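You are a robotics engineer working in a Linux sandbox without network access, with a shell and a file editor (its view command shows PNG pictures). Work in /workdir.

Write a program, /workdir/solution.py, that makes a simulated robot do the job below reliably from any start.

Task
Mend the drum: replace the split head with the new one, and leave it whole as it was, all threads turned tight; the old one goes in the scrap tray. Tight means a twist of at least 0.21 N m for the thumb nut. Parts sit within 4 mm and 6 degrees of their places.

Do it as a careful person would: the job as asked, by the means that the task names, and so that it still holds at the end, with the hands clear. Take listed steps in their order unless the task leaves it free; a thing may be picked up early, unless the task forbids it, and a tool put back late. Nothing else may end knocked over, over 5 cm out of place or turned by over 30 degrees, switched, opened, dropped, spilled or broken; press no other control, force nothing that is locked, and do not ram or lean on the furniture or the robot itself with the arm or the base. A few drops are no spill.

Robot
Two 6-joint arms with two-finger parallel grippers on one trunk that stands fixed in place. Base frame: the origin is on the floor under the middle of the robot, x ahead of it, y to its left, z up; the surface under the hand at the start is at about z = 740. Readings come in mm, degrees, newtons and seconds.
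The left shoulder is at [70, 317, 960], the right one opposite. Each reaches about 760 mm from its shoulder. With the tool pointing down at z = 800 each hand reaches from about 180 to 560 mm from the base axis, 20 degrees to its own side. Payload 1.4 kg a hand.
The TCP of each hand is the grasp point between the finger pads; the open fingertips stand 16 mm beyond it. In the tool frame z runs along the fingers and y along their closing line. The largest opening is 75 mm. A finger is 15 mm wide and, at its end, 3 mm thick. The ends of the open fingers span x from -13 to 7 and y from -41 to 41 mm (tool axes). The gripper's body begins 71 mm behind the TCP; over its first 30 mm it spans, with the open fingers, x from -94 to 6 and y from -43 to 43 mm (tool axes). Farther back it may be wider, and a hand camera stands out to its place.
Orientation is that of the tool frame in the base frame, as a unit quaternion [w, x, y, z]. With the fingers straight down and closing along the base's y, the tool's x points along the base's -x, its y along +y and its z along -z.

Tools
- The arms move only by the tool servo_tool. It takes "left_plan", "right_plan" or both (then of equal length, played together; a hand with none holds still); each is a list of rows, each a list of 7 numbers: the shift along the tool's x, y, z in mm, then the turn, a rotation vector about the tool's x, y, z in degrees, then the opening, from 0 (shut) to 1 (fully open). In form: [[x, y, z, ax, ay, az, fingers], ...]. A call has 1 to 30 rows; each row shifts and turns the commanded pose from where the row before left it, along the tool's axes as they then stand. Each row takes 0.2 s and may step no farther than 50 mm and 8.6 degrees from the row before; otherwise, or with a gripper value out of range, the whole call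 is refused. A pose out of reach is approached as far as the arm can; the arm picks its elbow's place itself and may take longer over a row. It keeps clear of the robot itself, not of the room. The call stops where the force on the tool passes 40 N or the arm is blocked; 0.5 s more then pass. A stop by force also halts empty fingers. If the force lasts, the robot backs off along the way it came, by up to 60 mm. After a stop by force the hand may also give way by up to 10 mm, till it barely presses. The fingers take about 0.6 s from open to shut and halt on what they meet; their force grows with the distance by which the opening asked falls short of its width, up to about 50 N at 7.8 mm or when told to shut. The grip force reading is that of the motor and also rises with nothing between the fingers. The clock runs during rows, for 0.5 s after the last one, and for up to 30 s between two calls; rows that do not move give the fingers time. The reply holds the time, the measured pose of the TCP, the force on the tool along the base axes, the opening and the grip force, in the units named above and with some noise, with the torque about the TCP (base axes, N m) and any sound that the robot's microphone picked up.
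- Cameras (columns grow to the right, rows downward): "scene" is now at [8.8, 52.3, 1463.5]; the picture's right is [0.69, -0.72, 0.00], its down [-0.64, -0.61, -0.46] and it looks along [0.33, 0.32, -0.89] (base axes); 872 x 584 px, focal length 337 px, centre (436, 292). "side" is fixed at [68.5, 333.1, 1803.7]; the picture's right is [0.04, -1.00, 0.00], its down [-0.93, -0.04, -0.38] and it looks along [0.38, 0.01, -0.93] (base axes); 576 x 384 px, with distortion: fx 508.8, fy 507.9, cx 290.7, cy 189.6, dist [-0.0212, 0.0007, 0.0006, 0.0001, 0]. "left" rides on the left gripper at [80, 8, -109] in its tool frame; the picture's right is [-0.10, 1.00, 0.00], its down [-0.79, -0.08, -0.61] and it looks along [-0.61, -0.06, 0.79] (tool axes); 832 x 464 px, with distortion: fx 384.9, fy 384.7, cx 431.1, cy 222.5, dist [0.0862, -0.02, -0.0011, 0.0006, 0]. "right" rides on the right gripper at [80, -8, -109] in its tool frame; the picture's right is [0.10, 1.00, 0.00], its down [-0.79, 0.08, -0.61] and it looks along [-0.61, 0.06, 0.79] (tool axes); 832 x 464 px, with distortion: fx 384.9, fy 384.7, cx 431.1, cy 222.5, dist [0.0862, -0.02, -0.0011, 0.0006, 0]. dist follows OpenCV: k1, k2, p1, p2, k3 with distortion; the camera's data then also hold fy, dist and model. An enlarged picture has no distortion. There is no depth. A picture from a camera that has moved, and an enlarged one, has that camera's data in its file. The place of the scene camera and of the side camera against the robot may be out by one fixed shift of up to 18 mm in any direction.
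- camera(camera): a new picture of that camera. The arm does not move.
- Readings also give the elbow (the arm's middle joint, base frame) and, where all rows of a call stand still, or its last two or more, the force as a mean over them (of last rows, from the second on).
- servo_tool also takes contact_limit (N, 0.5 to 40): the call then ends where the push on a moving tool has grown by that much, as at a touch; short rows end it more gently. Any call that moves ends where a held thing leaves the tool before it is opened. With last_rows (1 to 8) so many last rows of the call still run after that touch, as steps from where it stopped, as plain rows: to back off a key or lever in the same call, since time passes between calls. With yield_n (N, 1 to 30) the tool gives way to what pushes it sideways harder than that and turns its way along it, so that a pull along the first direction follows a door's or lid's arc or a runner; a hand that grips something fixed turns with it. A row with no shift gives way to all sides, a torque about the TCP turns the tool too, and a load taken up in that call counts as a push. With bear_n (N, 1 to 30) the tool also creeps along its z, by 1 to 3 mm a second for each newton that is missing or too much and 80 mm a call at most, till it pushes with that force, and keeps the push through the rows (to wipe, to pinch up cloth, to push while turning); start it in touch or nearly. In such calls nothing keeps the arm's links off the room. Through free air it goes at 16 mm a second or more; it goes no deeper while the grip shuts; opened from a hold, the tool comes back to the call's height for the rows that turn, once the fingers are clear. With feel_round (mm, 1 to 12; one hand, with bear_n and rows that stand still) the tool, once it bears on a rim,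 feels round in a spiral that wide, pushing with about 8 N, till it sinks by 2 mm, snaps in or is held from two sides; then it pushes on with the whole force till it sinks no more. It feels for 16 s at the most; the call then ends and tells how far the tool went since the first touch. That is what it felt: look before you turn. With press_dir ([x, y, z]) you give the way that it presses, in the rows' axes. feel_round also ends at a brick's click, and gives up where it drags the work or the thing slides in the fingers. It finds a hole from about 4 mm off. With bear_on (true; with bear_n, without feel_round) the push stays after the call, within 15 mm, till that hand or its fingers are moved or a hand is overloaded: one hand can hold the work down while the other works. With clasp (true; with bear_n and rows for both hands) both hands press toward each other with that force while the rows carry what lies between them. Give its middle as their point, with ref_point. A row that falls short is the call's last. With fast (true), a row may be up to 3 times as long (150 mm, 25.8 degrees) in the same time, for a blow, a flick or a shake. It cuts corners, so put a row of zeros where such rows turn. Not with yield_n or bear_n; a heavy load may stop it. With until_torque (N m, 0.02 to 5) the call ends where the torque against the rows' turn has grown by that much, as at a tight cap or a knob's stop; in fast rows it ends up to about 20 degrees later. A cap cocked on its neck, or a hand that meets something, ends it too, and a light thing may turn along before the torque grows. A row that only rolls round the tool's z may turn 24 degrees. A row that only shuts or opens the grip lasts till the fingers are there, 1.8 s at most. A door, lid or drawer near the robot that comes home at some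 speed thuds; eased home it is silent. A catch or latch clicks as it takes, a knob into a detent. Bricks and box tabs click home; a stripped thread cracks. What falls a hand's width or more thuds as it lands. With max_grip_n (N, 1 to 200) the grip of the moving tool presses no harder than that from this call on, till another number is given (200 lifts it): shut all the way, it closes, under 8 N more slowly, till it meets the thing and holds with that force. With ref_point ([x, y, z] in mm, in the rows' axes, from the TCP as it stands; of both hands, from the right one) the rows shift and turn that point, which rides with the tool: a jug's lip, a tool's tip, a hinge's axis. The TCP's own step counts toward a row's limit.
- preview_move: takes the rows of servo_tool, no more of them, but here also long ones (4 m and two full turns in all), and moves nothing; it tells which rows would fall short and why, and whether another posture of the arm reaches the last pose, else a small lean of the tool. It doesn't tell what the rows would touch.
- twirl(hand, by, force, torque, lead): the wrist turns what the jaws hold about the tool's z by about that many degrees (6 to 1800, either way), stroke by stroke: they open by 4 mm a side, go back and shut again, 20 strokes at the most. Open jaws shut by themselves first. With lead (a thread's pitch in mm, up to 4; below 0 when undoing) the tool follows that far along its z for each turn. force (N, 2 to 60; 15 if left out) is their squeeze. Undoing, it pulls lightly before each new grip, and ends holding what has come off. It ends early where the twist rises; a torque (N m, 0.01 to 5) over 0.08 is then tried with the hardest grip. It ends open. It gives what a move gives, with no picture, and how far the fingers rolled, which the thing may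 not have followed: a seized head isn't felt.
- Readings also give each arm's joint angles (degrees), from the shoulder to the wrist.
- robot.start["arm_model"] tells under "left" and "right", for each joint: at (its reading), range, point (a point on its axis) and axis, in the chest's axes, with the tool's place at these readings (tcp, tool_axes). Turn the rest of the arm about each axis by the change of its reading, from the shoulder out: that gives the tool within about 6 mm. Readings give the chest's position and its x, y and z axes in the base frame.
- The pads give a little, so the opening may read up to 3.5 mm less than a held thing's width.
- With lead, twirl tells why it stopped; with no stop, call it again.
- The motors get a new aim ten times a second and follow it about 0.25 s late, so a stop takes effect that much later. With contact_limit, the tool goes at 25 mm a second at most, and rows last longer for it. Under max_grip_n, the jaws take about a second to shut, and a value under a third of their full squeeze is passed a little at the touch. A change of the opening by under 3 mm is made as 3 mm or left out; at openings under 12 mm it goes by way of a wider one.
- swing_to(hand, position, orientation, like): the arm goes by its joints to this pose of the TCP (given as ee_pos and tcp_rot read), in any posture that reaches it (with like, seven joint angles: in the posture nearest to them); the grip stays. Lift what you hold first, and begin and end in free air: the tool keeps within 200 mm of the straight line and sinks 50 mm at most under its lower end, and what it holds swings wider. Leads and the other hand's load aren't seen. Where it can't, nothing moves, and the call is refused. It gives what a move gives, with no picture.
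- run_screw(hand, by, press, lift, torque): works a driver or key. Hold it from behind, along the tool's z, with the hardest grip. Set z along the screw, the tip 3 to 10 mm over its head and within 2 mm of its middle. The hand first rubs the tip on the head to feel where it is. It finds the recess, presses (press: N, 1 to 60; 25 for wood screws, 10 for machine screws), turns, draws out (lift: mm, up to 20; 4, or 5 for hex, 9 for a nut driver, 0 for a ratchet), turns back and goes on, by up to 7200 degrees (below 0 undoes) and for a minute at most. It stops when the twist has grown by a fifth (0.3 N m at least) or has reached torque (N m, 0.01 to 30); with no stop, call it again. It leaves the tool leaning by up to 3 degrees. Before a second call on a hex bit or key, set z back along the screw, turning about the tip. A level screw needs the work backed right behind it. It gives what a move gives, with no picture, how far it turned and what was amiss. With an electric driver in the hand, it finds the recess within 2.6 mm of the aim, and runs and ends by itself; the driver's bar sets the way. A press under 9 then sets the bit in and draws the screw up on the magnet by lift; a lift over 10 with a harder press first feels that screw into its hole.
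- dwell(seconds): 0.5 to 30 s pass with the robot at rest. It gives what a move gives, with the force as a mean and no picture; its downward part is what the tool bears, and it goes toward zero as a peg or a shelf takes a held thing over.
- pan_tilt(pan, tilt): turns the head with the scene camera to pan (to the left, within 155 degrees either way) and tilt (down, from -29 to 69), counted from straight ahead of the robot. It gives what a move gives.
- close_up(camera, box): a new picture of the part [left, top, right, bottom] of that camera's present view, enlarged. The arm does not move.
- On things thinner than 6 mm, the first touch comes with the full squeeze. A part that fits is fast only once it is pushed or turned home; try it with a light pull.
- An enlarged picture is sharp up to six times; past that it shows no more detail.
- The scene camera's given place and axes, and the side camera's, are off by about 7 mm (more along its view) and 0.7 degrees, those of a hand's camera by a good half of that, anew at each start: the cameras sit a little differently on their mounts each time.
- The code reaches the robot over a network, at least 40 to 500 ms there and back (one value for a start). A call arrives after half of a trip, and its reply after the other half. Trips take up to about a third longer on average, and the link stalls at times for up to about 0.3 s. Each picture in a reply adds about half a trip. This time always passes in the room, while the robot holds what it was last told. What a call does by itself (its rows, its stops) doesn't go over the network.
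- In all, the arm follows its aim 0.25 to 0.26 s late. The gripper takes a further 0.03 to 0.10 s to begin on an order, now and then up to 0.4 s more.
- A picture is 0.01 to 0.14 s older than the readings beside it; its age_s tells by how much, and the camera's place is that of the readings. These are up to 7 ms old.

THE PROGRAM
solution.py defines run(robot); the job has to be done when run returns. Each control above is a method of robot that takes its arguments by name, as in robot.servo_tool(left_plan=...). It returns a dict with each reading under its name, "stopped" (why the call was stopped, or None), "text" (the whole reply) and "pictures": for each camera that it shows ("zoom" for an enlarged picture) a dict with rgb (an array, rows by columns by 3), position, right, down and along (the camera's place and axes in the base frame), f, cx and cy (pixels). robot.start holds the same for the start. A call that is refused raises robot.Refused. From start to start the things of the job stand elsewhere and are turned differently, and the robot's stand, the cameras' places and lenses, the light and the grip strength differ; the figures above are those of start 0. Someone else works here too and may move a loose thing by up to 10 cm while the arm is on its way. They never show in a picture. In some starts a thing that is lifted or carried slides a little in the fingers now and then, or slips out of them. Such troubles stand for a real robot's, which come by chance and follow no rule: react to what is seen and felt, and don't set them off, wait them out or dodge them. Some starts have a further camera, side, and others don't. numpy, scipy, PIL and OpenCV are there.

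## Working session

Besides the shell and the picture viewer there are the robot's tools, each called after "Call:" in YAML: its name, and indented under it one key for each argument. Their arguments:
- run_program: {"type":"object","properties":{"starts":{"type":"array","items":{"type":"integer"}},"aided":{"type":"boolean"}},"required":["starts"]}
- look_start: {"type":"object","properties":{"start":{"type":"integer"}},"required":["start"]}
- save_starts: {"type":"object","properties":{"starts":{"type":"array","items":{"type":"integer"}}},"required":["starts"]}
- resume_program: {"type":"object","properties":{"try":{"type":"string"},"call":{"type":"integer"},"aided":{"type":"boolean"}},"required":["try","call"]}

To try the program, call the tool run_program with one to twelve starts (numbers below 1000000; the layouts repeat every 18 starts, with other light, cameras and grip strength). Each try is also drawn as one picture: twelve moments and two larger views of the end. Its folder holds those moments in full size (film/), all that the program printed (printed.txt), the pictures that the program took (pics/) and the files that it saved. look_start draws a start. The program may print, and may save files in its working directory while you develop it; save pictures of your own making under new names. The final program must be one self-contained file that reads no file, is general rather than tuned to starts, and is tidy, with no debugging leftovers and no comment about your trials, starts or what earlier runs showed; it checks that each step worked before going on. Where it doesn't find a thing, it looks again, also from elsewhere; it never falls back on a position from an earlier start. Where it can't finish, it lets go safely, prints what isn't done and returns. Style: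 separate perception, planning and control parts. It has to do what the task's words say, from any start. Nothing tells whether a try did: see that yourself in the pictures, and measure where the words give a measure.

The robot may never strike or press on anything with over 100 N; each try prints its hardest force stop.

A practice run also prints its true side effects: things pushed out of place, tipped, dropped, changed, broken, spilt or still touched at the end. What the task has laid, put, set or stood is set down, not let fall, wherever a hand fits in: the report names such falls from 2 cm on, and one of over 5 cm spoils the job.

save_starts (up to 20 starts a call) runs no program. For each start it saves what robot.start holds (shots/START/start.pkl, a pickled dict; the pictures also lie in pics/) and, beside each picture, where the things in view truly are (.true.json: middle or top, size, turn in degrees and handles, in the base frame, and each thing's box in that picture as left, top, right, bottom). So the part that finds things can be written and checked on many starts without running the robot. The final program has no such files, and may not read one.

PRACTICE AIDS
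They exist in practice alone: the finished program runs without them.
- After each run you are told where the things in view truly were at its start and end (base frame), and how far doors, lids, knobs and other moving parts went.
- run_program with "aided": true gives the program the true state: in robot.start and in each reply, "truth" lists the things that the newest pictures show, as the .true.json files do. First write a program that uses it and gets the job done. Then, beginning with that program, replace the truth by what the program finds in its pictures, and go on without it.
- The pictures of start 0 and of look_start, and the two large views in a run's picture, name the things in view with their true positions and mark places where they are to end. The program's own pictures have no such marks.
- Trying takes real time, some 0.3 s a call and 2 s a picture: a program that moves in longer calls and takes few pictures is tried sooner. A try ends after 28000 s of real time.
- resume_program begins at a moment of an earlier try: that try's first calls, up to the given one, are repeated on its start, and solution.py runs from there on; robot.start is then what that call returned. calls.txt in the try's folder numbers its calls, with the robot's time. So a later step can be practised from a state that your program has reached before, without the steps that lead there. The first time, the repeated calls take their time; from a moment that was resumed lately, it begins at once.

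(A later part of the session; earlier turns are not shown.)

Call:
run_program:
  starts: [288,289,290,291,292,293,294,295,296,297,298,299]

```text
start 288: the program ran to its end; ended at 2142 s after 1188 calls; force stops 0; side effects: none; picture: runs/047_start288/film.png
truly, at the start (base frame, mm): new head middle [545.0, 660.0, 779.0], turned -63.0 degrees; drum hoop middle [390.0, 350.0, 821.0], turned -90.0 degrees; thumb nut middle [460.0, 280.0, 831.0], turned -90.0 degrees; thumb nut middle [460.0, 420.0, 831.0], turned -90.0 degrees; thumb nut middle [320.0, 420.0, 831.0], turned -90.0 degrees; thumb nut middle [320.0, 280.0, 831.0], turned -90.0 degrees; split head middle [390.0, 350.0, 809.0], turned -90.0 degrees; scrap tray top [451.0, 56.0, 744.0], turned -92.0 degrees; scrap tray middle [451.0, 56.0, 755.0], turned -92.0 degrees; small drum shell middle [390.0, 350.0, 783.0], turned -90.0 degrees
truly, at the end (base frame, mm): new head middle [377.0, 358.0, 809.0], turned -21.0 degrees; drum hoop middle [378.0, 359.0, 821.0], turned -93.0 degrees; thumb nut middle [446.0, 286.0, 830.0], turned 0.0 degrees; thumb nut middle [452.0, 426.0, 830.0], turned -177.0 degrees; thumb nut middle [312.0, 431.0, 830.0], turned 15.0 degrees; thumb nut middle [306.0, 292.0, 830.0], turned 44.0 degrees; split head middle [462.0, 76.0, 752.0], turned -107.0 degrees; scrap tray top [451.0, 56.0, 744.0], turned -92.0 degrees; small drum shell middle [379.0, 359.0, 783.0], turned -92.0 degrees
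Trying again: the hoop has moved
The drum is mended.

start 289: the program ran to its end; ended at 2145 s after 1217 calls; force stops 0; side effects: none; picture: runs/047_start289/film.png
truly, at the start (base frame, mm): new head middle [609.0, 120.0, 779.0], turned -131.0 degrees; drum hoop middle [417.0, 7.0, 821.0], turned -135.0 degrees; thumb nut middle [417.0, -92.0, 831.0], turned -135.0 degrees; thumb nut middle [516.0, 7.0, 831.0], turned -135.0 degrees; thumb nut middle [417.0, 106.0, 831.0], turned -135.0 degrees; thumb nut middle [318.0, 7.0, 831.0], turned -135.0 degrees; split head middle [417.0, 7.0, 809.0], turned -135.0 degrees; scrap tray top [258.0, -286.0, 744.0], turned -137.0 degrees; small drum shell middle [417.0, 7.0, 783.0], turned -135.0 degrees; scrap tray middle [258.0, -286.0, 755.0], turned -137.0 degrees
truly, at the end (base frame, mm): new head middle [413.0, 17.0, 809.0], turned -171.0 degrees; drum hoop middle [412.0, 17.0, 821.0], turned -144.0 degrees; thumb nut middle [399.0, -81.0, 830.0], turned 56.0 degrees; thumb nut middle [511.0, 2.0, 830.0], turned 137.0 degrees; thumb nut middle [429.0, 115.0, 830.0], turned 109.0 degrees; thumb nut middle [316.0, 32.0, 830.0], turned 139.0 degrees; split head middle [254.0, -319.0, 752.0], turned -168.0 degrees; scrap tray top [258.0, -286.0, 744.0], turned -137.0 degrees; scrap tray middle [258.0, -286.0, 755.0], turned -137.0 degrees
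The drum is mended.

start 290: the program ran to its end; ended at 2721 s after 1395 calls; force stops 0; side effects: none; picture: runs/047_start290/film.png
truly, at the start (base frame, mm): new head middle [409.0, 398.0, 779.0], turned -10.0 degrees; drum hoop middle [488.0, 64.0, 821.0], turned -45.0 degrees; thumb nut middle [587.0, 64.0, 831.0], turned -45.0 degrees; thumb nut middle [488.0, 163.0, 831.0], turned -45.0 degrees; thumb nut middle [389.0, 64.0, 831.0], turned -45.0 degrees; thumb nut middle [488.0, -35.0, 831.0], turned -45.0 degrees; split head middle [488.0, 64.0, 809.0], turned -45.0 degrees; scrap tray top [739.0, -88.0, 744.0], turned -42.0 degrees; small drum shell middle [488.0, 64.0, 783.0], turned -45.0 degrees
truly, at the end (base frame, mm): new head middle [504.0, 85.0, 809.0], turned -7.0 degrees; drum hoop middle [504.0, 86.0, 821.0], turned -44.0 degrees; thumb nut middle [601.0, 86.0, 830.0], turned -152.0 degrees; thumb nut middle [500.0, 183.0, 830.0], turned 126.0 degrees; thumb nut middle [403.0, 82.0, 830.0], turned -74.0 degrees; thumb nut middle [504.0, -15.0, 830.0], turned -163.0 degrees; split head middle [773.0, -89.0, 752.0], turned -116.0 degrees; scrap tray top [739.0, -88.0, 744.0], turned -42.0 degrees; head rest middle [409.0, 398.0, 762.0], turned -10.0 degrees; harmonica middle [-201.0, -739.0, 860.0], turned 125.0 degrees
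The drum is mended.

start 291: the program ran to its end; ended at 2174 s after 1219 calls; force stops 0; side effects: none; picture: runs/047_start291/film.png
truly, at the start (base frame, mm): new head middle [689.0, 92.0, 779.0], turned -117.0 degrees; drum hoop middle [417.0, 7.0, 821.0], turned -135.0 degrees; thumb nut middle [417.0, -92.0, 831.0], turned -135.0 degrees; thumb nut middle [516.0, 7.0, 831.0], turned -135.0 degrees; thumb nut middle [417.0, 106.0, 831.0], turned -135.0 degrees; thumb nut middle [318.0, 7.0, 831.0], turned -135.0 degrees; split head middle [417.0, 7.0, 809.0], turned -135.0 degrees; scrap tray top [243.0, -276.0, 744.0], turned -144.0 degrees; small drum shell middle [417.0, 7.0, 783.0], turned -135.0 degrees; scrap tray middle [243.0, -276.0, 755.0], turned -144.0 degrees
truly, at the end (base frame, mm): new head middle [415.0, 3.0, 809.0], turned -153.0 degrees; drum hoop middle [414.0, 4.0, 821.0], turned -136.0 degrees; thumb nut middle [414.0, -95.0, 830.0], turned 142.0 degrees; thumb nut middle [515.0, 2.0, 830.0], turned 148.0 degrees; thumb nut middle [418.0, 103.0, 830.0], turned 52.0 degrees; thumb nut middle [317.0, 6.0, 830.0], turned 46.0 degrees; split head middle [231.0, -304.0, 752.0], turned -177.0 degrees; scrap tray top [243.0, -276.0, 744.0], turned -144.0 degrees; scrap tray middle [243.0, -276.0, 755.0], turned -144.0 degrees
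The drum is mended.

start 292: the program ran to its end; ended at 2194 s after 1177 calls; force stops 0; side effects: none; picture: runs/047_start292/film.png
truly, at the start (base frame, mm): new head middle [641.0, 64.0, 779.0], turned -154.0 degrees; drum hoop middle [382.0, -28.0, 821.0], turned -135.0 degrees; thumb nut middle [382.0, -127.0, 831.0], turned -135.0 degrees; thumb nut middle [481.0, -28.0, 831.0], turned -135.0 degrees; thumb nut middle [382.0, 71.0, 831.0], turned -135.0 degrees; thumb nut middle [283.0, -28.0, 831.0], turned -135.0 degrees; split head middle [382.0, -28.0, 809.0], turned -135.0 degrees; scrap tray top [262.0, -305.0, 744.0], turned -161.0 degrees; scrap tray middle [262.0, -305.0, 755.0], turned -161.0 degrees; small drum shell middle [382.0, -28.0, 783.0], turned -135.0 degrees; leaflet middle [706.0, -272.0, 873.0], turned -135.0 degrees
truly, at the end (base frame, mm): new head middle [391.0, -16.0, 809.0], turned -161.0 degrees; drum hoop middle [390.0, -16.0, 821.0], turned -143.0 degrees; thumb nut middle [377.0, -116.0, 830.0], turned 153.0 degrees; thumb nut middle [489.0, -33.0, 830.0], turned 78.0 degrees; thumb nut middle [406.0, 80.0, 830.0], turned 23.0 degrees; thumb nut middle [294.0, -4.0, 830.0], turned 99.0 degrees; split head middle [256.0, -334.0, 752.0], turned -142.0 degrees; scrap tray top [262.0, -305.0, 744.0], turned -161.0 degrees; scrap tray middle [262.0, -305.0, 755.0], turned -161.0 degrees
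The drum is mended.

start 293: the program ran to its end; ended at 2125 s after 1154 calls; force stops 0; side effects: none; picture: runs/047_start293/film.png
truly, at the start (base frame, mm): new head middle [682.0, 12.0, 779.0], turned -157.0 degrees; drum hoop middle [346.0, -64.0, 821.0], turned -135.0 degrees; thumb nut middle [347.0, -163.0, 831.0], turned -135.0 degrees; thumb nut middle [445.0, -64.0, 831.0], turned -135.0 degrees; thumb nut middle [346.0, 35.0, 831.0], turned -135.0 degrees; thumb nut middle [247.0, -64.0, 831.0], turned -135.0 degrees; split head middle [346.0, -64.0, 809.0], turned -135.0 degrees; scrap tray top [295.0, -348.0, 744.0], turned -123.0 degrees; scrap tray middle [295.0, -348.0, 755.0], turned -123.0 degrees; small drum shell middle [346.0, -64.0, 783.0], turned -135.0 degrees; leaflet middle [672.0, -327.0, 873.0], turned -135.0 degrees
truly, at the end (base frame, mm): new head middle [358.0, -65.0, 809.0], turned 153.0 degrees; drum hoop middle [359.0, -66.0, 821.0], turned -56.0 degrees; thumb nut middle [339.0, -161.0, 830.0], turned 168.0 degrees; thumb nut middle [455.0, -82.0, 830.0], turned 50.0 degrees; thumb nut middle [376.0, 33.0, 830.0], turned 165.0 degrees; thumb nut middle [261.0, -46.0, 830.0], turned 142.0 degrees; split head middle [301.0, -376.0, 752.0], turned -117.0 degrees; scrap tray top [295.0, -347.0, 744.0], turned -123.0 degrees; scrap tray middle [295.0, -347.0, 755.0], turned -123.0 degrees
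The drum is mended.

start 294: the program ran to its end; ended at 2088 s after 1171 calls; force stops 0; side effects: none; picture: runs/047_start294/film.png
truly, at the start (base frame, mm): new head middle [684.0, 114.0, 779.0], turned -110.0 degrees; drum hoop middle [417.0, -64.0, 821.0], turned -135.0 degrees; thumb nut middle [417.0, -163.0, 831.0], turned -135.0 degrees; thumb nut middle [516.0, -64.0, 831.0], turned -135.0 degrees; thumb nut middle [417.0, 35.0, 831.0], turned -135.0 degrees; thumb nut middle [318.0, -64.0, 831.0], turned -135.0 degrees; split head middle [417.0, -64.0, 809.0], turned -135.0 degrees; scrap tray top [245.0, -366.0, 744.0], turned -126.0 degrees; small drum shell middle [417.0, -64.0, 783.0], turned -135.0 degrees; scrap tray middle [245.0, -366.0, 755.0], turned -126.0 degrees
truly, at the end (base frame, mm): new head middle [418.0, -66.0, 809.0], turned -153.0 degrees; drum hoop middle [419.0, -65.0, 821.0], turned -139.0 degrees; thumb nut middle [413.0, -165.0, 830.0], turned 160.0 degrees; thumb nut middle [518.0, -72.0, 830.0], turned 76.0 degrees; thumb nut middle [425.0, 33.0, 830.0], turned 8.0 degrees; thumb nut middle [320.0, -60.0, 830.0], turned -32.0 degrees; split head middle [252.0, -359.0, 752.0], turned -145.0 degrees; scrap tray top [245.0, -366.0, 744.0], turned -126.0 degrees; scrap tray middle [245.0, -366.0, 755.0], turned -126.0 degrees
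The drum is mended.

start 295: the program ran to its end; ended at 2040 s after 935 calls; force stops 0; side effects: none; picture: runs/047_start295/film.png
truly, at the start (base frame, mm): new head middle [754.0, 116.0, 779.0], turned -96.0 degrees; drum hoop middle [417.0, 7.0, 821.0], turned -135.0 degrees; thumb nut middle [417.0, -92.0, 831.0], turned -135.0 degrees; thumb nut middle [516.0, 7.0, 831.0], turned -135.0 degrees; thumb nut middle [417.0, 106.0, 831.0], turned -135.0 degrees; thumb nut middle [318.0, 7.0, 831.0], turned -135.0 degrees; split head middle [417.0, 7.0, 809.0], turned -135.0 degrees; scrap tray top [287.0, -236.0, 744.0], turned -141.0 degrees; scrap tray middle [287.0, -236.0, 755.0], turned -141.0 degrees; small drum shell middle [417.0, 7.0, 783.0], turned -135.0 degrees; leaflet middle [659.0, -284.0, 873.0], turned -136.0 degrees
truly, at the end (base frame, mm): new head middle [412.0, 1.0, 809.0], turned -63.0 degrees; drum hoop middle [413.0, 0.0, 821.0], turned -138.0 degrees; thumb nut middle [626.0, -102.0, 752.0], turned -123.0 degrees; thumb nut middle [511.0, -4.0, 831.0], turned -145.0 degrees; thumb nut middle [417.0, 100.0, 831.0], turned -104.0 degrees; thumb nut middle [313.0, 7.0, 831.0], turned -71.0 degrees; split head middle [281.0, -207.0, 752.0], turned -110.0 degrees; scrap tray top [287.0, -236.0, 744.0], turned -141.0 degrees; scrap tray middle [287.0, -236.0, 755.0], turned -141.0 degrees
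Trying again: the third nut is not seen where it was
Trying again: the third nut is out of reach
Trying again: the third nut is out of reach
Trying again: the third nut is out of reach
Trying again: the third nut is out of reach
Trying again: the third nut is out of reach
Trying again: the third nut is out of reach
Trying again: the third nut is out of reach
Trying again: the third nut is out of reach
Stopped because the third nut is out of reach. Not done: put the thumb nuts back, tighten the thumb nuts, leave the drum in its place, see that all is in its place.

start 296: the program ran to its end; ended at 2233 s after 1266 calls; force stops 0; side effects: none; picture: runs/047_start296/film.png
truly, at the start (base frame, mm): new head middle [646.0, 101.0, 779.0], turned -155.0 degrees; drum hoop middle [417.0, 7.0, 821.0], turned -135.0 degrees; thumb nut middle [417.0, -92.0, 831.0], turned -135.0 degrees; thumb nut middle [516.0, 7.0, 831.0], turned -135.0 degrees; thumb nut middle [417.0, 106.0, 831.0], turned -135.0 degrees; thumb nut middle [318.0, 7.0, 831.0], turned -135.0 degrees; split head middle [417.0, 7.0, 809.0], turned -135.0 degrees; scrap tray top [273.0, -304.0, 744.0], turned -126.0 degrees; scrap tray middle [273.0, -304.0, 755.0], turned -126.0 degrees; small drum shell middle [417.0, 7.0, 783.0], turned -135.0 degrees
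truly, at the end (base frame, mm): new head middle [396.0, 23.0, 809.0], turned -166.0 degrees; drum hoop middle [395.0, 24.0, 821.0], turned -144.0 degrees; thumb nut middle [380.0, -76.0, 830.0], turned 145.0 degrees; thumb nut middle [494.0, 6.0, 830.0], turned 129.0 degrees; thumb nut middle [412.0, 119.0, 830.0], turned -175.0 degrees; thumb nut middle [298.0, 37.0, 830.0], turned 26.0 degrees; split head middle [276.0, -338.0, 752.0], turned -163.0 degrees; scrap tray top [273.0, -304.0, 744.0], turned -126.0 degrees; scrap tray middle [273.0, -304.0, 755.0], turned -126.0 degrees
Trying again: the second nut is not seen where it was
The drum is mended.

start 297: the program ran to its end; ended at 2284 s after 1289 calls; force stops 0; side effects: none; picture: runs/047_start297/film.png
truly, at the start (base frame, mm): new head middle [655.0, 129.0, 779.0], turned -139.0 degrees; drum hoop middle [417.0, 7.0, 821.0], turned -135.0 degrees; thumb nut middle [417.0, -92.0, 831.0], turned -135.0 degrees; thumb nut middle [516.0, 7.0, 831.0], turned -135.0 degrees; thumb nut middle [417.0, 106.0, 831.0], turned -135.0 degrees; thumb nut middle [318.0, 7.0, 831.0], turned -135.0 degrees; split head middle [417.0, 7.0, 809.0], turned -135.0 degrees; scrap tray top [264.0, -261.0, 744.0], turned -105.0 degrees; small drum shell middle [417.0, 7.0, 783.0], turned -135.0 degrees; scrap tray middle [264.0, -261.0, 755.0], turned -105.0 degrees; leaflet middle [674.0, -283.0, 873.0], turned -131.0 degrees
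truly, at the end (base frame, mm): new head middle [412.0, 20.0, 809.0], turned 179.0 degrees; drum hoop middle [411.0, 19.0, 821.0], turned -137.0 degrees; thumb nut middle [409.0, -79.0, 830.0], turned -176.0 degrees; thumb nut middle [512.0, 16.0, 830.0], turned 162.0 degrees; thumb nut middle [416.0, 119.0, 830.0], turned 60.0 degrees; thumb nut middle [314.0, 23.0, 830.0], turned 155.0 degrees; split head middle [252.0, -285.0, 752.0], turned -178.0 degrees; scrap tray top [264.0, -261.0, 744.0], turned -105.0 degrees; scrap tray middle [264.0, -261.0, 755.0], turned -105.0 degrees
The drum is mended.

start 298: the program ran to its end; ended at 2275 s after 1299 calls; force stops 0; side effects: none; picture: runs/047_start298/film.png
truly, at the start (base frame, mm): new head middle [698.0, 212.0, 779.0], turned -156.0 degrees; drum hoop middle [417.0, 7.0, 821.0], turned -135.0 degrees; thumb nut middle [417.0, -92.0, 831.0], turned -135.0 degrees; thumb nut middle [516.0, 7.0, 831.0], turned -135.0 degrees; thumb nut middle [417.0, 106.0, 831.0], turned -135.0 degrees; thumb nut middle [318.0, 7.0, 831.0], turned -135.0 degrees; split head middle [417.0, 7.0, 809.0], turned -135.0 degrees; scrap tray top [242.0, -243.0, 744.0], turned -150.0 degrees; small drum shell middle [417.0, 7.0, 783.0], turned -135.0 degrees; scrap tray middle [242.0, -243.0, 755.0], turned -150.0 degrees; leaflet middle [717.0, -242.0, 873.0], turned -140.0 degrees
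truly, at the end (base frame, mm): new head middle [422.0, 8.0, 809.0], turned -178.0 degrees; drum hoop middle [423.0, 8.0, 821.0], turned -143.0 degrees; thumb nut middle [409.0, -92.0, 830.0], turned 172.0 degrees; thumb nut middle [521.0, -7.0, 830.0], turned 113.0 degrees; thumb nut middle [436.0, 105.0, 830.0], turned 49.0 degrees; thumb nut middle [324.0, 20.0, 830.0], turned 94.0 degrees; split head middle [248.0, -256.0, 752.0], turned -176.0 degrees; scrap tray top [242.0, -243.0, 744.0], turned -150.0 degrees; scrap tray middle [242.0, -243.0, 755.0], turned -150.0 degrees
The drum is mended.

start 299: the program ran to its end; ended at 2514 s after 1372 calls; force stops 0; side effects: none; picture: runs/047_start299/film.png
truly, at the start (base frame, mm): new head middle [694.0, 165.0, 779.0], turned -107.0 degrees; drum hoop middle [417.0, 7.0, 821.0], turned -135.0 degrees; thumb nut middle [417.0, -92.0, 831.0], turned -135.0 degrees; thumb nut middle [516.0, 7.0, 831.0], turned -135.0 degrees; thumb nut middle [417.0, 106.0, 831.0], turned -135.0 degrees; thumb nut middle [318.0, 7.0, 831.0], turned -135.0 degrees; split head middle [417.0, 7.0, 809.0], turned -135.0 degrees; scrap tray top [313.0, -302.0, 744.0], turned -128.0 degrees; small drum shell middle [417.0, 7.0, 783.0], turned -135.0 degrees; scrap tray middle [313.0, -302.0, 755.0], turned -128.0 degrees
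truly, at the end (base frame, mm): new head middle [419.0, 2.0, 809.0], turned -167.0 degrees; drum hoop middle [417.0, 2.0, 821.0], turned -139.0 degrees; thumb nut middle [412.0, -96.0, 830.0], turned 171.0 degrees; thumb nut middle [518.0, -5.0, 830.0], turned -62.0 degrees; thumb nut middle [426.0, 101.0, 830.0], turned 55.0 degrees; thumb nut middle [320.0, 9.0, 830.0], turned 119.0 degrees; split head middle [307.0, -327.0, 752.0], turned -161.0 degrees; scrap tray top [313.0, -302.0, 744.0], turned -128.0 degrees; scrap tray middle [313.0, -302.0, 755.0], turned -128.0 degrees
Trying again: stopped in row 12 (left hand): the held thing left the tool; the commanded pose is now the measured one
Trying again: the second nut is not seen where it was
Trying again: stopped in row 1 (left hand): the held thing left the tool; the commanded pose is now the measured one
Trying again: the fourth nut is not seen where it was
The drum is mended.
```

View /workdir/runs/047_start295/film.png

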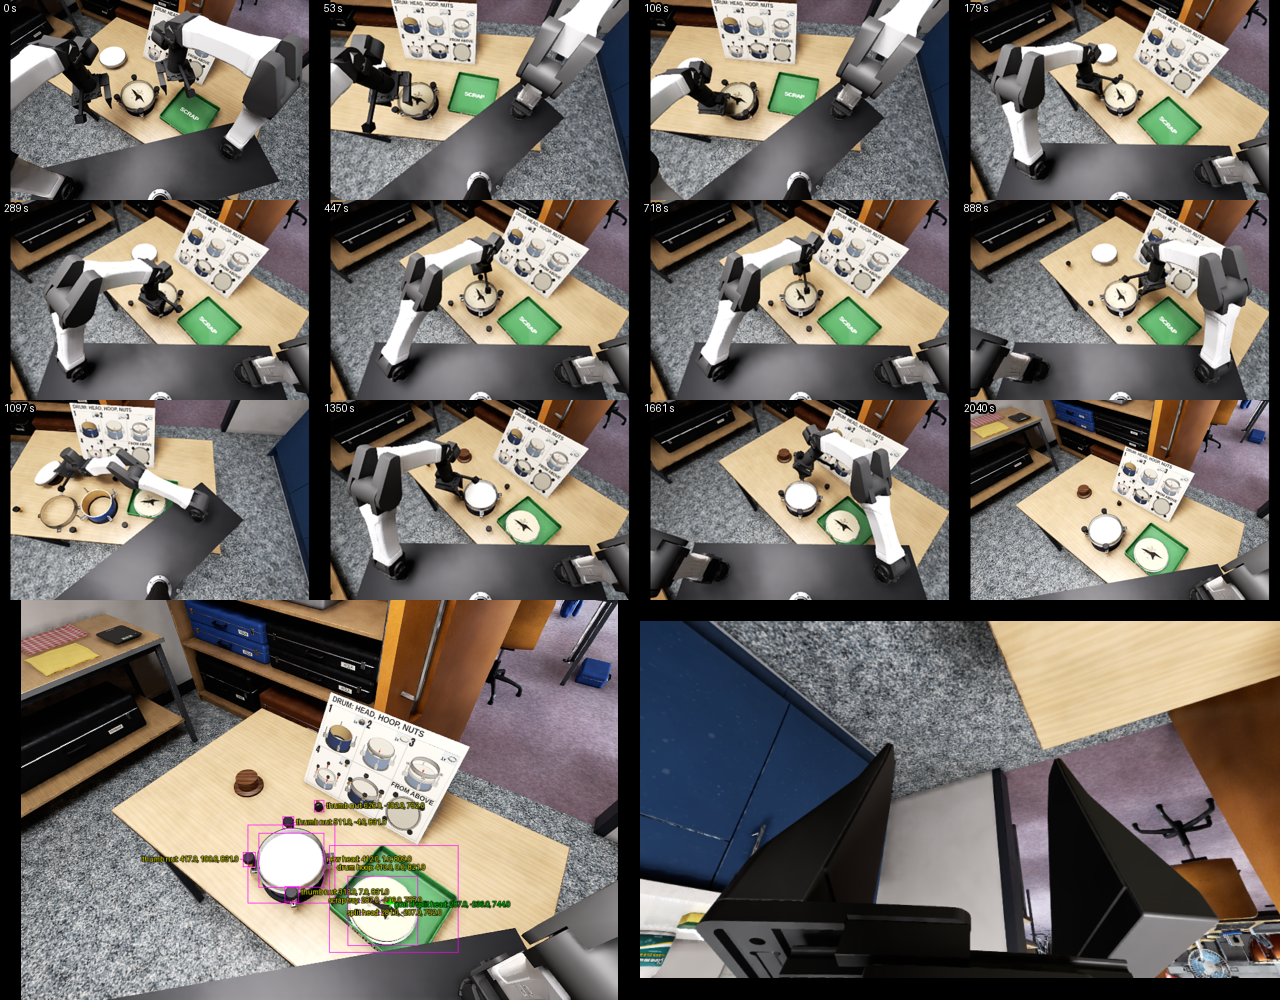

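```bash
cd /workdir; cat src/70_nuts.py
```

```text
# ======================================================================================
# The job: thumb nuts
# ======================================================================================

KNOB_FIRM, KNOB_HARD = 24.0, 18.0       # openings asked of fingers that hold a knob, and that tighten it


class NutWork:
    """Turns the thumb nut of one rod in strokes about its own axis."""

    HOVER = 13.0        # rise of the hand at which the fingers pass over the knob
    LOWEST = 2.5        # a nut nearer to its seat than this is taken higher up, so that the fingers pass over the hoop
    RELEASE = 6.0       # turns over its seat at which a nut leaves the thread
    SLACK = 0.38        # turns over its seat at which a nut just clears the hoop

    # Twists in N m as the wrist reads them, which adds about 0.05 of its own friction.
    BEARING, LEAST, SNUG, FULL = 0.17, 0.26, 0.34, 0.45

    def __init__(self, crew, i):
        self.world, self.eyes, self.i, self.name = crew.world, crew.eyes, i, NUTS[i]
        self.arm = crew.take_arm(needed(plan_strokes(self.world, crew.reaches, i), f"the {self.name} is out of reach").side)
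        self.strokes = needed(plan_strokes(self.world, [self.arm.reach], i), f"the {self.name} is out of reach")
        self.azimuth = self.entry = self.strokes.middle     # of the hand now, and as it last went down round the knob
        self.leads, self.least_astray = {}, np.inf
        note('NUT', i, self.strokes.side, self.strokes.lean, round(self.strokes.lo), round(self.strokes.hi), 't', self.arm.reply['t'])  #DBG

    @property
    def undone(self):
        """Turns by which the nut stands over its seat."""
        return self.world.fitted[self.name][2, 3] - NUT_SEAT

    def grip_pose(self, azimuth, rise=0.0):
        return nut_grip(self.world.rod(self.i, NUT_SEAT + max(self.undone, self.LOWEST) + rise), azimuth, self.strokes.lean)

    def arc(self, azimuth, step, offset=np.zeros(3), rise=0.0, drift=np.zeros(3)):
        """Read joint values that carry the hand round the nut, and by a drift, and then rest."""
        shares = np.r_[gentle_shares(int(abs(azimuth - self.azimuth) / step) + 2), 1]
        poses = [shift(*(s * drift)) @ self.grip_pose(self.azimuth + s * (azimuth - self.azimuth), rise) for s in shares]
        return list(self.arm.joints(np.array(poses) @ shift(*offset)))

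    def approach(self, first, last):
        """Come over the nut and look at it from both ends of a stroke that will run from first to last."""
        self.arm.travel(self.arm.joints(self.grip_pose(last, self.HOVER + 10)), NUT_CLEAR)
        self.azimuth = last
        self.eyes.confirm(self.arm, "drum")
        self.swing((first + last) / 2)
        self.regrip(first)

    def let_go(self):
        """Open and raise the fingers over the knob; one that has caught on the hoop is turned back out."""
        arm, hover = self.arm, self.grip_pose(self.azimuth, self.HOVER)
        for more in (0, 7):
            arm.glide(shift(z=more) @ hover, opening=NUT_CLEAR, fast=True)
            if arm.miss(hover)[2] < 9:
                return
            note('   let go miss', arm.miss(hover), arm.width, arm.force)  #DBG
        arm.play(self.arc(self.entry, 6, rise=self.HOVER), KNOB_FIRM + 8)
        raise Mishap(f"the fingers did not come free of the {self.name}")

    def swing(self, azimuth):
        """Let go, go round over the knob, and look."""
        self.let_go()
        self.arm.play(self.arc(azimuth, 24, rise=self.HOVER), fast=True)
        self.azimuth = azimuth
        if not self.eyes.look(self.arm, "drum"):
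            raise Mishap("the drum is not seen under the hand")

    def regrip(self, azimuth):
        """Bring the open fingers round the knob where the next stroke begins."""
        self.swing(azimuth)
        self.entry = azimuth
        self.leads[azimuth] = self.arm.settle(self.grip_pose(azimuth), 7, self.leads.get(azimuth, np.zeros(3)))

    def homing(self, degrees):
        """A drift of the hand that draws a drum which has crept back toward its place, as long as that helps."""
        share = self.world.share_astray()
        self.least_astray = min(self.least_astray, share)
        if share > max(self.least_astray + 0.06, 0.4):
            return np.zeros(3)
        astray = self.world.rod(self.i, drum="home") - self.world.rod(self.i)
        distance = np.linalg.norm(astray) + 1e-9
        return astray / distance * np.clip(0.5 * (distance - 5), 0, 9) * min(abs(degrees) / 90, 1)

    def stroke(self, azimuth, step=None, press=0.0, opening=KNOB_FIRM, **options):
        """Close on the knob and turn it to an azimuth; returns whether a torque that was asked for ended that."""
        arm, start, asked = self.arm, self.arm.tool, azimuth - self.azimuth
        step = step or 24 - 0.4 * abs(self.strokes.lean)
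        offset = np.clip(arm.miss(self.grip_pose(self.azimuth)), (-3, 0, -3), (3, 0, 1.5))
        path = self.arc(azimuth, step, offset, drift=self.homing(asked) + (asked / 360 - press) * UP)
        try:
            twisted = arm.play(path, opening, fast=step > 8.5, **options)
        finally:
            turned = asked / 2 + wrap(heading(arm.tool[:, 1]) - heading(start[:, 1]) - asked / 2)
            self.azimuth += turned
            self.world.fitted[self.name] = rod_pose(self.i, NUT_SEAT + max(self.undone + turned / 360, 0))
            self.world.touch()
        note('   stroke %.1f -> %.2f' % (turned, self.undone), twisted or '', 'homing', self.homing(asked)[:2], 'end miss', arm.miss(self.grip_pose(self.azimuth) @ shift(*offset)), 'w', arm.width, 'Mz', arm.torque[2], 'F', arm.force)  #DBG
        if arm.width < KNOB_FIRM + 2:
            raise Mishap(f"the {self.name} is not between the fingers")
        return twisted

    def drum_yaw(self):
        """How far the drum stands turned from its place; it is looked at again if it has been touched."""
        if self.world.touched and not any(self.eyes.look(viewer, "drum") for viewer in (self.eyes.scene, self.arm)):
            raise Mishap("the drum is not seen")
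        return heading(self.world.astray()[:, 0])

    # --- off

    def loosen(self):
        """Undo the first bit slowly, and see that the drum does not turn along."""
        before = self.drum_yaw()
        self.stroke(self.azimuth + 25, step=4)
        along = self.drum_yaw() - before
        if along > 10:
            self.stroke(self.azimuth - along, step=4)
            raise Mishap(f"the drum turns along with the {self.name}")

    def run_up(self, undone):
        """Spin the nut up until it stands so many turns over its seat."""
        strokes = self.strokes
        while self.undone < undone - 0.07:
            if self.azimuth > strokes.hi - 20:
                self.regrip(strokes.lo)
            self.stroke(min(strokes.hi, self.azimuth + 360 * (undone - self.undone)))

    def take_off(self):
        strokes = self.strokes
        self.approach(strokes.lo, strokes.hi)
        if self.undone < 0.1:
            self.loosen()
        self.run_up(self.RELEASE - 0.1)
        half = min(strokes.span, 120) / 2
        for _ in range(8):
            self.regrip(strokes.middle - half)
            self.stroke(strokes.middle + half, step=10, press=-2.5, until_torque=self.LEAST)
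            if self.lift_off():
                return
        raise Mishap(f"the {self.name} does not come off")

    def lift_off(self):
        """Draw the gripped nut off its rod; returns False if it still holds."""
        arm, world, start, counted = self.arm, self.world, self.arm.tool, self.world.fitted[self.name]
        arm.relax()
        arm.glide(shift(z=13) @ start, step=3)
        note('   lift', arm.tool[:3, 3] - start[:3, 3], arm.force, tr(self))  #DBG
        if arm.tool[2, 3] - start[2, 3] > 6:
            arm.hold(self.name, inv(start) @ world.place("drum") @ rod_pose(self.i, NUT_SEAT + THREAD))
            world.remove(self.name)
            arm.glide(shift(z=30) @ start, step=8, free=True)
            self.eyes.check_load(arm)
            if self.eyes.look(arm, "drum"):
                return True
            arm.unload()
            world.fitted[self.name] = counted
        arm.glide(start, step=3)
        return False

    # --- on

    def run_down(self):
        """Spin the nut down until it just clears the hoop, which then cannot tip when another nut is drawn up."""
        strokes = self.strokes
        self.approach(strokes.hi, strokes.lo)
        while self.undone > self.SLACK + 0.06:
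            if self.azimuth < strokes.lo + 20:
                self.regrip(strokes.hi)
            goal = max(strokes.lo, self.azimuth - 360 * (self.undone - self.SLACK))
            twisted = self.stroke(goal, press=2.5 * (self.undone > THREAD - 1), until_torque=self.LEAST)
            if twisted and min(self.inch(-7), self.inch(-7)) > self.LEAST:
                self.world.fitted[self.name] = SEATS[self.name]
        self.swing(self.azimuth)

    def inch(self, degrees):
        """Turn the nut by a short step with the hardest grip; returns the twist that the step met."""
        if self.azimuth + degrees < self.strokes.lo:
            self.regrip(self.strokes.hi)
        self.stroke(self.azimuth + degrees, step=4, press=0.5, opening=KNOB_HARD)
        note('   twist', degrees, self.arm.torque[2], tr(self))  #DBG
        return -np.sign(degrees) * self.arm.torque[2]

    def draw_up(self, goal, steps=1):
        """Turn the nut on until the twist has kept to a goal for so many steps, the drum turns along or the fingers slip;
        returns the twist that was reached."""
        before, twists = self.drum_yaw(), [self.inch(-7)]
        while sum(twists[-steps:]) < steps * goal and sum(twist > self.LEAST for twist in twists[-8:]) < 8:
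            if twists[-1] > self.BEARING and self.drum_yaw() < before - 2:
                break
            if len(twists) > 20 * THREAD:
                raise Mishap(f"the {self.name} does not meet its seat")
            twists.append(self.inch(-7 if twists[-1] > 0.7 * self.BEARING else -20))
        self.arm.relax()
        note('DRAWN', self.i, goal, steps, np.round(twists, 2).tolist(), 'drum %.1f' % (heading(self.world.astray()[:, 0]) - before))  #DBG
        self.world.fitted[self.name] = SEATS[self.name]
        return max(twists[-4:])

    def snug(self):
        """Draw the nut up lightly."""
        self.approach(self.strokes.hi, self.strokes.lo)
        self.draw_up(self.SNUG)
        self.swing(self.azimuth)

    def prove(self):
        """Draw the nut up, once a short turn back has shown that it bears on the hoop.
        One that has only jammed on its thread is undone by a turn first."""
        strokes = self.strokes
        self.approach(strokes.hi, strokes.lo)
        for attempt in range(6):
            self.draw_up(self.SNUG)
            if self.inch(8) > self.BEARING:
                self.draw_up(self.SNUG, 3)
                self.swing(self.azimuth)
                return
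            self.run_up(1.0)
            self.regrip(strokes.hi - strokes.span * (attempt + 1) / 10)
        raise Mishap(f"the {self.name} does not bear on the hoop")

    def tighten(self):
        """Draw the nut up fully, with another grip where one gives out too soon."""
        strokes = self.strokes
        self.approach(strokes.hi, strokes.lo)
        for attempt in range(6):
            if self.draw_up(self.FULL, 3) > (self.SNUG if attempt < 3 else self.LEAST):
                self.swing(self.azimuth)
                return
            self.regrip(strokes.hi - strokes.span * (attempt + 1) / 10)
        raise Mishap(f"the {self.name} does not get tight")


class NutCarry:
    """Carries the thumb nut of one rod to the table and back."""

    CLOSING = (33, 28.5, KNOB_FIRM, 19.5, 15, 8)    # the fingers shut by steps, so that the nut cannot shoot out

    def __init__(self, crew, i, keep_out=()):
        self.crew, self.world, self.eyes = crew, crew.world, crew.eyes
        self.i, self.name, self.keep_out = i, NUTS[i], keep_out

    def pick_up(self, pinch):
        arm, world = self.crew.take_arm(needed(pinch, f"the {self.name} is out of reach").side), self.world
        note('PICK', self.name, pinch.side, round(pinch.azimuth), pinch.lean, pinch.height, pinch.square, pinch.roll, 'tilt %.0f' % tilt_of(world.pose(self.name)))  #DBG
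        world.missed.append(pinch.pose(world.pose(self.name)))
        arm.travel(arm.joints(shift(z=30) @ world.missed[-1]), NUT_WIDE)
        tilt = tilt_of(world.pose(self.name))
        self.eyes.confirm(arm, self.name)
        nut = world.pose(self.name)
        if abs(tilt_of(nut) - tilt) > 20:
            raise Mishap(f"the {self.name} lies otherwise than it seemed")
        arm.settle(pinch.pose(nut), 8, free=True)
        arm.hold(self.name, pinch.held(inv(arm.tool) @ nut))
        world.remove(self.name)
        for opening in self.CLOSING:
            arm.grip(opening)
            if arm.width > opening + 3:
                break
        arm.glide(shift(z=35) @ arm.tool, step=10, free=True)
        self.eyes.check_load(arm)
        world.missed.clear()

    def set_down(self, to_fetch=False):
        """Stand the held nut on the table, at another place if the hand is held back over the first.
        One that the hand cannot stand upright is laid down for a second pinch."""
        arm, world = self.crew.arm, self.world
        options = nut_spots(world, arm.reach, arm.load_pose, world.rod(self.i), self.keep_out)
        if to_fetch:
            options = fetchable_first(world, self.crew.reaches, self.i, options)
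        for place, azimuth in itertools.islice(options, 3):
            note('  spot', place, round(azimuth), 'lean %.0f' % held_lean(arm.load_pose))  #DBG
            arm.travel(arm.joints(carrying(arm.load_pose, place + 20 * UP, azimuth)))
            self.eyes.check_load(arm)
            if arm.lower(carrying(arm.load_pose, place, azimuth), early=7):
                return self.let_go()
            arm.back_off()
        return self.lay_down()

    def lay_down(self):
        arm = self.crew.arm
        T = needed(plan_laying(self.world, self.crew.reaches, arm.reach, self.name, arm.load_pose, arm.tool),
                   f"there is no place for the {self.name}")
        note('  lay', T[:2, 3], round(heading(T[:, 1]) - 90), 'lean %.0f tilt %.0f' % (held_lean(arm.load_pose), tilt_of(T @ arm.load_pose)))  #DBG
        arm.travel(arm.joints(shift(z=20) @ T))
        self.eyes.check_load(arm)
        arm.lower(T)
        self.let_go()

    def let_go(self):
        arm = self.crew.arm
        arm.relax()
        self.world.lay(self.name, nut_at_rest(arm.tool @ arm.load_pose))
        arm.unload()
        arm.grip(max(33, arm.width + 4))
        arm.glide(shift(z=30) @ arm.tool, step=10, opening=NUT_WIDE)
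        self.eyes.confirm(arm, self.name)

    def righting(self):
        """A pinch toward standing the nut up. If there is none, the nut is first carried to a freer place."""
        world, reaches = self.world, self.crew.reaches
        if plan_righting(world, reaches, self.name)[1] is None:
            self.pick_up(plan_any_pinch(world, reaches, self.name))
            self.lay_down()
        return plan_righting(world, reaches, self.name)[1]

    def stand(self):
        """Leave the nut standing on the table; one that has fallen takes more than one move."""
        for _ in range(5):
            if self.world.on_table(self.name):
                return
            if not self.crew.load:
                self.pick_up(self.righting())
            self.set_down()
        raise Mishap(f"the {self.name} does not stand")

    def fetch(self):
        """Bring the nut to its rod; it is set down and taken anew until it sits well enough in the fingers."""
        crew, world = self.crew, self.world
        for _ in range(5):
            if not crew.load:
                pinch = None if world.toppled(self.name) else plan_fetch(world, crew.reaches, self.i)
                self.pick_up(pinch or self.righting())
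            azimuth = plan_slip(world, crew.arm.reach, self.i, crew.arm.load_pose)
            if azimuth is not None:
                return self.slip_on(azimuth)
            self.set_down(to_fetch=True)
        raise Mishap(f"the {self.name} cannot be brought to its rod")

    def slip_on(self, azimuth):
        """Lower the held nut over its rod and leave it there."""
        arm, world, lead = self.crew.arm, self.world, np.zeros(3)
        arm.travel(arm.joints(carrying(arm.load_pose, world.rod(self.i, ROD_TOP + 28), azimuth)))
        self.eyes.confirm(arm, "drum")
        for attempt in range(8):
            arm.glide(carrying(arm.load_pose, world.rod(self.i, ROD_TOP + 26) + lead, azimuth), step=6)
            self.eyes.look(arm, "drum")
            tip = self.eyes.rod_tip(arm, self.i)

            def miss():
                return apply(arm.tool, arm.load_pose[:3, 3]) - tip
            for _ in range(3):
                T = carrying(arm.load_pose, tip + lead, azimuth)
                arm.glide(shift(z=-5) @ T, step=4)
                landing = miss()
                if landing[2] > -2.5:
                    arm.wind(shift(z=-5) @ T, 0, 1.5 + 0.2 * attempt, 2)
                arm.glide(shift(z=-12) @ T, step=4)
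                world.touch()
                note('INSERT', attempt, lead, 'landing', landing, 'miss', miss(), 'F', arm.force)  #DBG
                if miss()[2] < -4.5:
                    break
                lead = lead - landing * [0.7, 0.7, 0]
                arm.glide(shift(z=12) @ T, step=6)
            self.eyes.check_load(arm)
            if -11.5 < miss()[2] < -4.5 and np.hypot(*miss()[:2]) < 5:
                arm.relax()
                arm.unload()
                world.fitted[self.name] = rod_pose(self.i, NUT_SEAT + THREAD)
                arm.glide(shift(z=25) @ arm.tool, step=8, opening=NUT_CLEAR)
                return
        raise Mishap(f"the {self.name} does not go over its rod")
```

```bash
cd /workdir; sed -n 1,256p src/45_plans.py
```

```text
# ======================================================================================
# Planning: grips, strokes and parking places
# ======================================================================================

PINCH = np.array([-1.0, 0.0, 10.0])     # where the pads take a small thing, in the tool's frame
TIPS = np.array([0.5, 0.0, 16.0])       # the middle between the fingertips
KNOB_GRIP, BARREL_GRIP = 32.7, 8.0      # heights of the pinch over a nut's foot
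NUT_CLEAR, NUT_WIDE = 42.0, 55.0        # openings at which the fingers pass round a knob on its rod, and on the table
ASIDE = (0, -25, 25, -50, 50, -80, 80)  # turns of a hand away from its arm's own line, the handiest first


def nut_grip(foot, azimuth, lean):
    return shift(*(foot + KNOB_GRIP * UP)) @ tool_turn(azimuth, lean) @ shift(*-PINCH)


def held_lean(load_pose):
    """The lean of the hand at which a nut that it holds is upright."""
    return np.degrees(np.arctan2(-load_pose[0, 2], -load_pose[2, 2]))


def setting(shape, load_pose, tool, place):
    """The tool pose, turned like a given one, that has a held thing resting on a place."""
    T = tool @ load_pose
    return shift(*(place - np.r_[middle_of(shape, T)[:2], apply(T, shape.rim)[:, 2].min()])) @ tool


def carrying(load_pose, place, azimuth):
    """The tool pose that has a held nut standing at a place."""
    R = tool_turn(azimuth, held_lean(load_pose))
    return setting(NUT, load_pose, turn(*np.degrees(np.cross((R @ load_pose)[:3, 2], UP))) @ R, place)


class Pinch:
    """How a loose nut is taken: by which arm, at what azimuth, lean and roll of the hand, and how far from its foot.
    A square pinch closes across the axis of a nut that lies on its side."""

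    def __init__(self, side, azimuth, lean, height=KNOB_GRIP, square=True, roll=0):
        self.side, self.azimuth, self.lean, self.height, self.square, self.roll = side, azimuth, lean, height, square, roll

    def pose(self, nut):
        azimuth = self.azimuth + wrap(heading(nut[:, 2]) - self.azimuth, 180) * (self.square and abs(nut[2, 2]) < 0.95)
        return shift(*apply(nut, self.height * UP)) @ tool_turn(azimuth, self.lean, self.roll) @ shift(*-PINCH)

    def held(self, T):
        """A nut's pose in the tool's frame once the fingers have closed; a square pinch centres and straightens it."""
        if not self.square:
            return T
        return shift(*(apply(T, self.height * UP) * [1, 0, 1])) @ inv(tool_turn(0, held_lean(T))) @ shift(z=-self.height)


class Strokes:
    """How a nut is turned: by which arm, at what lean of the hand, and between which azimuths."""

    def __init__(self, side, lean, lo, hi):
        self.side, self.lean, self.lo, self.hi = side, lean, lo, hi
        self.middle, self.span = (lo + hi) / 2, hi - lo


def plan_strokes(world, reaches, i):
    """The longest stroke on the nut of one rod, with a hand as upright as can be and with reach to spare for a drum
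    that creeps away; None if there is none."""
    options = []
    for reach, lean in itertools.product(reaches, (0, 8, 16, 24, 30, 36, -10)):
        azimuths = heading(world.rod(i) - reach.kin.base) + np.arange(-105, 106, 5.0)
        poses = np.array([[nut_grip(world.rod(i, NUT_SEAT + rise), a, lean) for a in azimuths] for rise in (0, 24)])
        clear = (reach.room(reach.joints(poses), NUT_CLEAR, [f"rod {i}", f"knob {i}"], margin=5) > 1.5).all(0)
        for spare in (0, 12, 24):
            clear &= (reach.kin.margin(reach.joints(shift(*(spare * direction(azimuths.mean()))) @ poses)) > 5).all(0)
            ends = np.flatnonzero(np.diff(np.r_[0, clear, 0])).reshape(-1, 2)
            options += [(5 * (b - a) - 1.5 * abs(lean) + 2.5 * spare, Strokes(reach.side, lean, azimuths[a], azimuths[b - 1]))
                        for a, b in ends if b - a > 8]
    return max(options, key=lambda option: option[0])[1] if options else None


def pinch_ease(world, reach, name, pinches):
    """How freely a hand comes down on a loose nut; less so where the drum hides the nut from its camera, and where
    it has failed before. The table may be passed more closely than the things on it."""
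    poses = np.array([pinch.pose(world.pose(name)) for pinch in pinches])
    way = np.array([shift(z=rise) @ poses for rise in (36, 24, 12, 0)])
    room = reach.room(reach.joints(way), NUT_WIDE, [name, "table"])
    ease = np.min([reach.ease(way, NUT_WIDE, [name]), room - 4, (room - 1) / 3], (0, 1))
    drum, to_drum = drum_shape(world.fitted), inv(world.place("drum"))
    nut = apply(to_drum @ world.pose(name), NUT.rim)
    for k in np.flatnonzero(ease > 4):
        hidden = drum.hides(nut, apply(to_drum @ way[0, k], HAND_CAMERA)).mean()
        ease[k] = min(ease[k], max(15 - 20 * hidden, 4))
    misses = world.misses(poses)
    return np.where(misses, np.minimum(ease, 5) - 3 * misses, ease)


def plan_slip(world, reach, i, load_pose, least=1.5):
    """The azimuth at which a hand best lowers a held nut over its rod; None if it cannot, with the least ease given."""
    if not -14 < held_lean(load_pose) < 38:
        return None
    aside = np.arange(-100, 101, 10.0)
    azimuths = heading(world.rod(i) - reach.kin.base) + aside
    poses = [[carrying(load_pose, world.rod(i, height), a) for a in azimuths] for height in (NUT_SEAT, ROD_TOP + 30)]
    ease = reach.holding().ease(poses, NUT_CLEAR, [f"rod {i}"]).min(0)
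    merit = np.where(ease > least, np.minimum(ease, 10) - np.abs(aside) / 25, -np.inf)
    return azimuths[merit.argmax()] if ease.max() > least else None


def plan_fetch(world, reaches, i):
    """A pinch on a standing nut with which it can be lowered over its rod; None if there is none.
    The arm that will turn the nut is preferred, and a lean at which its camera sees the barrel."""
    turner = getattr(plan_strokes(world, reaches, i), "side", None)
    for reach in sorted(reaches, key=lambda reach: reach.side != turner):
        line = heading(world.place(NUTS[i])[:3, 3] - reach.kin.base)
        for lean in (16, 8, 24, 32, 0, -10, 35):
            pinches = [Pinch(reach.side, line + aside, lean) for aside in ASIDE]
            ease = pinch_ease(world, reach, NUTS[i], pinches)
            if ease.max() > 3 and plan_slip(world, reach, i, inv(nut_grip(np.zeros(3), 0, lean)), 4) is not None:
                return pinches[np.argmax(ease > min(ease.max() - 1, 10))]
    return None


def plan_righting(world, reaches, name):
    """(cost, pinch) of the pinch on a nut, however it lies, that leaves it nearest to upright in the hand."""
    nut, options = world.pose(name), [(180.0, None)]
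    for reach in reaches:
        line = heading(nut[:3, 3] - reach.kin.base)
        azimuths = line + np.array(ASIDE) if abs(nut[2, 2]) >= 0.95 else heading(nut[:, 2]) + np.array([0, 180])
        height = BARREL_GRIP if tilt_of(nut) > 120 else KNOB_GRIP - 2
        pinches = [Pinch(reach.side, azimuth, lean, height) for azimuth in azimuths for lean in range(-36, 46, 3)]
        for pinch, ease in zip(pinches, pinch_ease(world, reach, name, pinches)):
            lean = held_lean(inv(pinch.pose(nut)) @ nut)
            if ease > 1.5 and abs(lean) < 140:
                options.append((abs(lean - 3) - min(ease, 6), pinch))
    return min(options, key=lambda option: option[0])


def plan_any_pinch(world, reaches, name):
    """The freest pinch on a nut at whatever angle to its axis, with the least roll that will do; None if there is none."""
    height = BARREL_GRIP if tilt_of(world.pose(name)) > 120 else KNOB_FOOT - 3 if world.toppled(name) else KNOB_GRIP
    options = []
    for roll in (0, 30, 60, 90):
        for reach, way in itertools.product(reaches, {roll, -roll}):
            pinches = [Pinch(reach.side, azimuth, lean, height, False, way)
                       for azimuth in range(0, 360, 15) for lean in range(-9, 76, 6)]
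            options += zip(pinch_ease(world, reach, name, pinches), pinches)
        ease, pinch = max(options, key=lambda option: option[0])
        if ease > 2 - roll / 20:
            break
    return pinch if ease > -6 else None


def plan_nut_order(world, reaches, side, rods, crosswise=False):
    """An order of the rods that changes arms least often, beginning with the arm on the given side."""
    sides = {i: getattr(plan_strokes(world, reaches, i), "side", None) for i in rods}

    def cost(order):
        used = [side, *(sides[i] for i in order)]
        crossing = len(order) < 4 or abs(order[0] - order[1]) == 2
        return sum(a != b for a, b in zip(used[:-1], used[1:])) + 9 * (crosswise and not crossing)
    return min(itertools.permutations(rods), key=cost)


def plan_view(reach, mount, target, turned=0.0, distance=250.0, lean=10.0):
    """Joint values from which the hand's camera has the target beyond its fingertips; None if there are none.
    turned counts from the arm's own line to the target."""
    sight, line = rotvec((0, -28, 0)) @ UP, heading(target - reach.kin.base)
    options = [(abs(a) / 15 + abs(b - lean) / 10 + abs(d) / 25, tool_turn(line + turned + a, b), distance + d)
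               for a in (0, -20, 20, -45, 45) for b in (-10, 0, 10, 20, 30, 40, 50, 60) for d in (0, -30, 30, -60, 60, 110)]
    options.sort(key=lambda option: option[0])
    q = reach.joints(np.array([shift(*(target - apply(R, mount[:3, 3] + d * sight))) @ R for _, R, d in options]))
    good = np.flatnonzero(reach.room(q, 75) > 20)
    return q[good[0]] if len(good) else None


def free_places(world, radius, height, near, keep_out=()):
    """Bare places on the table for a round thing, the handiest first.
    keep_out holds balls for the room that later steps need; places within it come last."""
    places = np.dstack([TopView.GRID, np.full(TopView.CELLS, TABLE)])[::3, ::3].reshape(-1, 3)
    edge = TopView.lookup(world.table, world.on_map(places)) - radius
    balls = np.column_stack([places + 15 * UP, np.full(len(places), radius)])
    gap = np.minimum(world.clearance(balls, ["table"]), body_clearance(balls)) - 35
    bare = (edge > 12) & (gap > -25) & (np.abs(apply(inv(world.place("tray")), places)).max(1) > TRAY_HALF)
    places, edge, gap = places[bare], edge[bare], gap[bare]
    for x in (x for x in keep_out if x[2] - x[3] < TABLE + height + 40):
        beside = np.hypot(*(places - x[:3]).T[:2]) - radius
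        gap = np.minimum(gap, corner_distance(beside - 15, x[2] - TABLE - height) - x[3] - 12)
    cost = np.linalg.norm(places - near, axis=1) - 3 * np.minimum(edge, 70) - 3 * np.minimum(gap, 30) - 12 * np.minimum(gap, 0)
    return places[np.lexsort([cost, gap <= -25])]


def spots(reach, places, grips, width, apart=80.0):
    """Yields places where a held thing can be set down, well apart, each with its free tool poses, the best first.
    grips(place) lists the tool poses to choose from."""
    places = places[np.linalg.norm(places - reach.kin.base, axis=1) < 760]
    while len(places):
        poses = np.array(grips(places[0]))
        ease = np.minimum(reach.ease(poses, width, ["table"]), reach.ease(shift(z=50) @ poses, width))
        ease = np.minimum(ease, 12) * (reach.holding().ease(poses, width) > 2)
        if ease.max() > 8:
            yield places[0], poses[ease > 8][np.argsort(-ease[ease > 8], kind="stable")]
        places = places[np.linalg.norm(places - places[0], axis=1) > (apart if ease.max() > 8 else 15)]


def nut_spots(world, reach, load_pose, near, keep_out):
    """Yields (place, azimuth) for standing a held nut on the table."""
    def grips(place):
        return [carrying(load_pose, place, heading(place - reach.kin.base) + aside) for aside in ASIDE]

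    if abs(held_lean(load_pose)) < 55:
        places = free_places(world, KNOB_RADIUS + 10, NUT_HEIGHT, near, keep_out)
        for place, poses in spots(reach, places, grips, NUT_WIDE + 5):
            yield place, heading(poses[0][:, 1]) - 90


def fetchable_first(world, reaches, i, options):
    """Yields (place, azimuth) options for standing a held nut, first those from which an arm can bring it to its rod."""
    others = []
    for place, azimuth in itertools.islice(options, 12):
        world.stand(NUTS[i], shift(*place))
        pinch = plan_fetch(world, reaches, i)
        world.remove(NUTS[i])
        if pinch:
            yield place, azimuth
        else:
            others.append((place, azimuth))
    yield from others


def roomy_spots(world, reach, shape, load_pose, tool):
    """Yields, place by place and the roomy ones first, the tool poses that set a held thing down tilted as at a given one."""
    def grips(place):
        return [setting(shape, load_pose, turn(z=yaw) @ tool, place) for yaw in range(0, 360, 20)]

    for radius in (max(shape.radius + 15, 55), shape.radius + 10):
        places = free_places(world, radius, 50, (2 * tool[:3, 3] + reach.kin.base) / 3)
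        yield from (poses for _, poses in spots(reach, places, grips, NUT_WIDE))


def plan_laying(world, reaches, reach, name, load_pose, tool):
    """The tool pose that lays a held nut down where the next pinch will right it best; None if there is no place.
    The hand may lean so that the nut comes to lie on its side, keep the tilt of its present pose, or point down."""
    lean, options, here = held_lean(load_pose), [(np.inf, None)], shift(*tool[:3, 3])
    on_side = here @ tool_turn(0, max(lean - np.sign(lean) * np.clip(abs(lean), NUT_LYING, 90), -28))
    for tilted in [on_side] * bool(45 < abs(lean) < 145) + [tool, here @ tool_turn(0, 10)]:
        for poses in itertools.islice(roomy_spots(world, reach, NUT, load_pose, tilted), 5):
            for T in poses:
                world.lay(name, nut_at_rest(T @ load_pose))
                options.append((plan_righting(world, reaches, name)[0], T))
                world.remove(name)
            if min(cost for cost, _ in options) < 30:
                return min(options, key=lambda option: option[0])[1]
    return min(options, key=lambda option: option[0])[1]


# --- the hoop

HOOP_CLEAR = 24.0                       # opening at which the fingers pass on both sides of the hoop's wall
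FITTED = ("drum", "hoop's wall", "ear", *(f"knob {i}" for i in range(4)))
```

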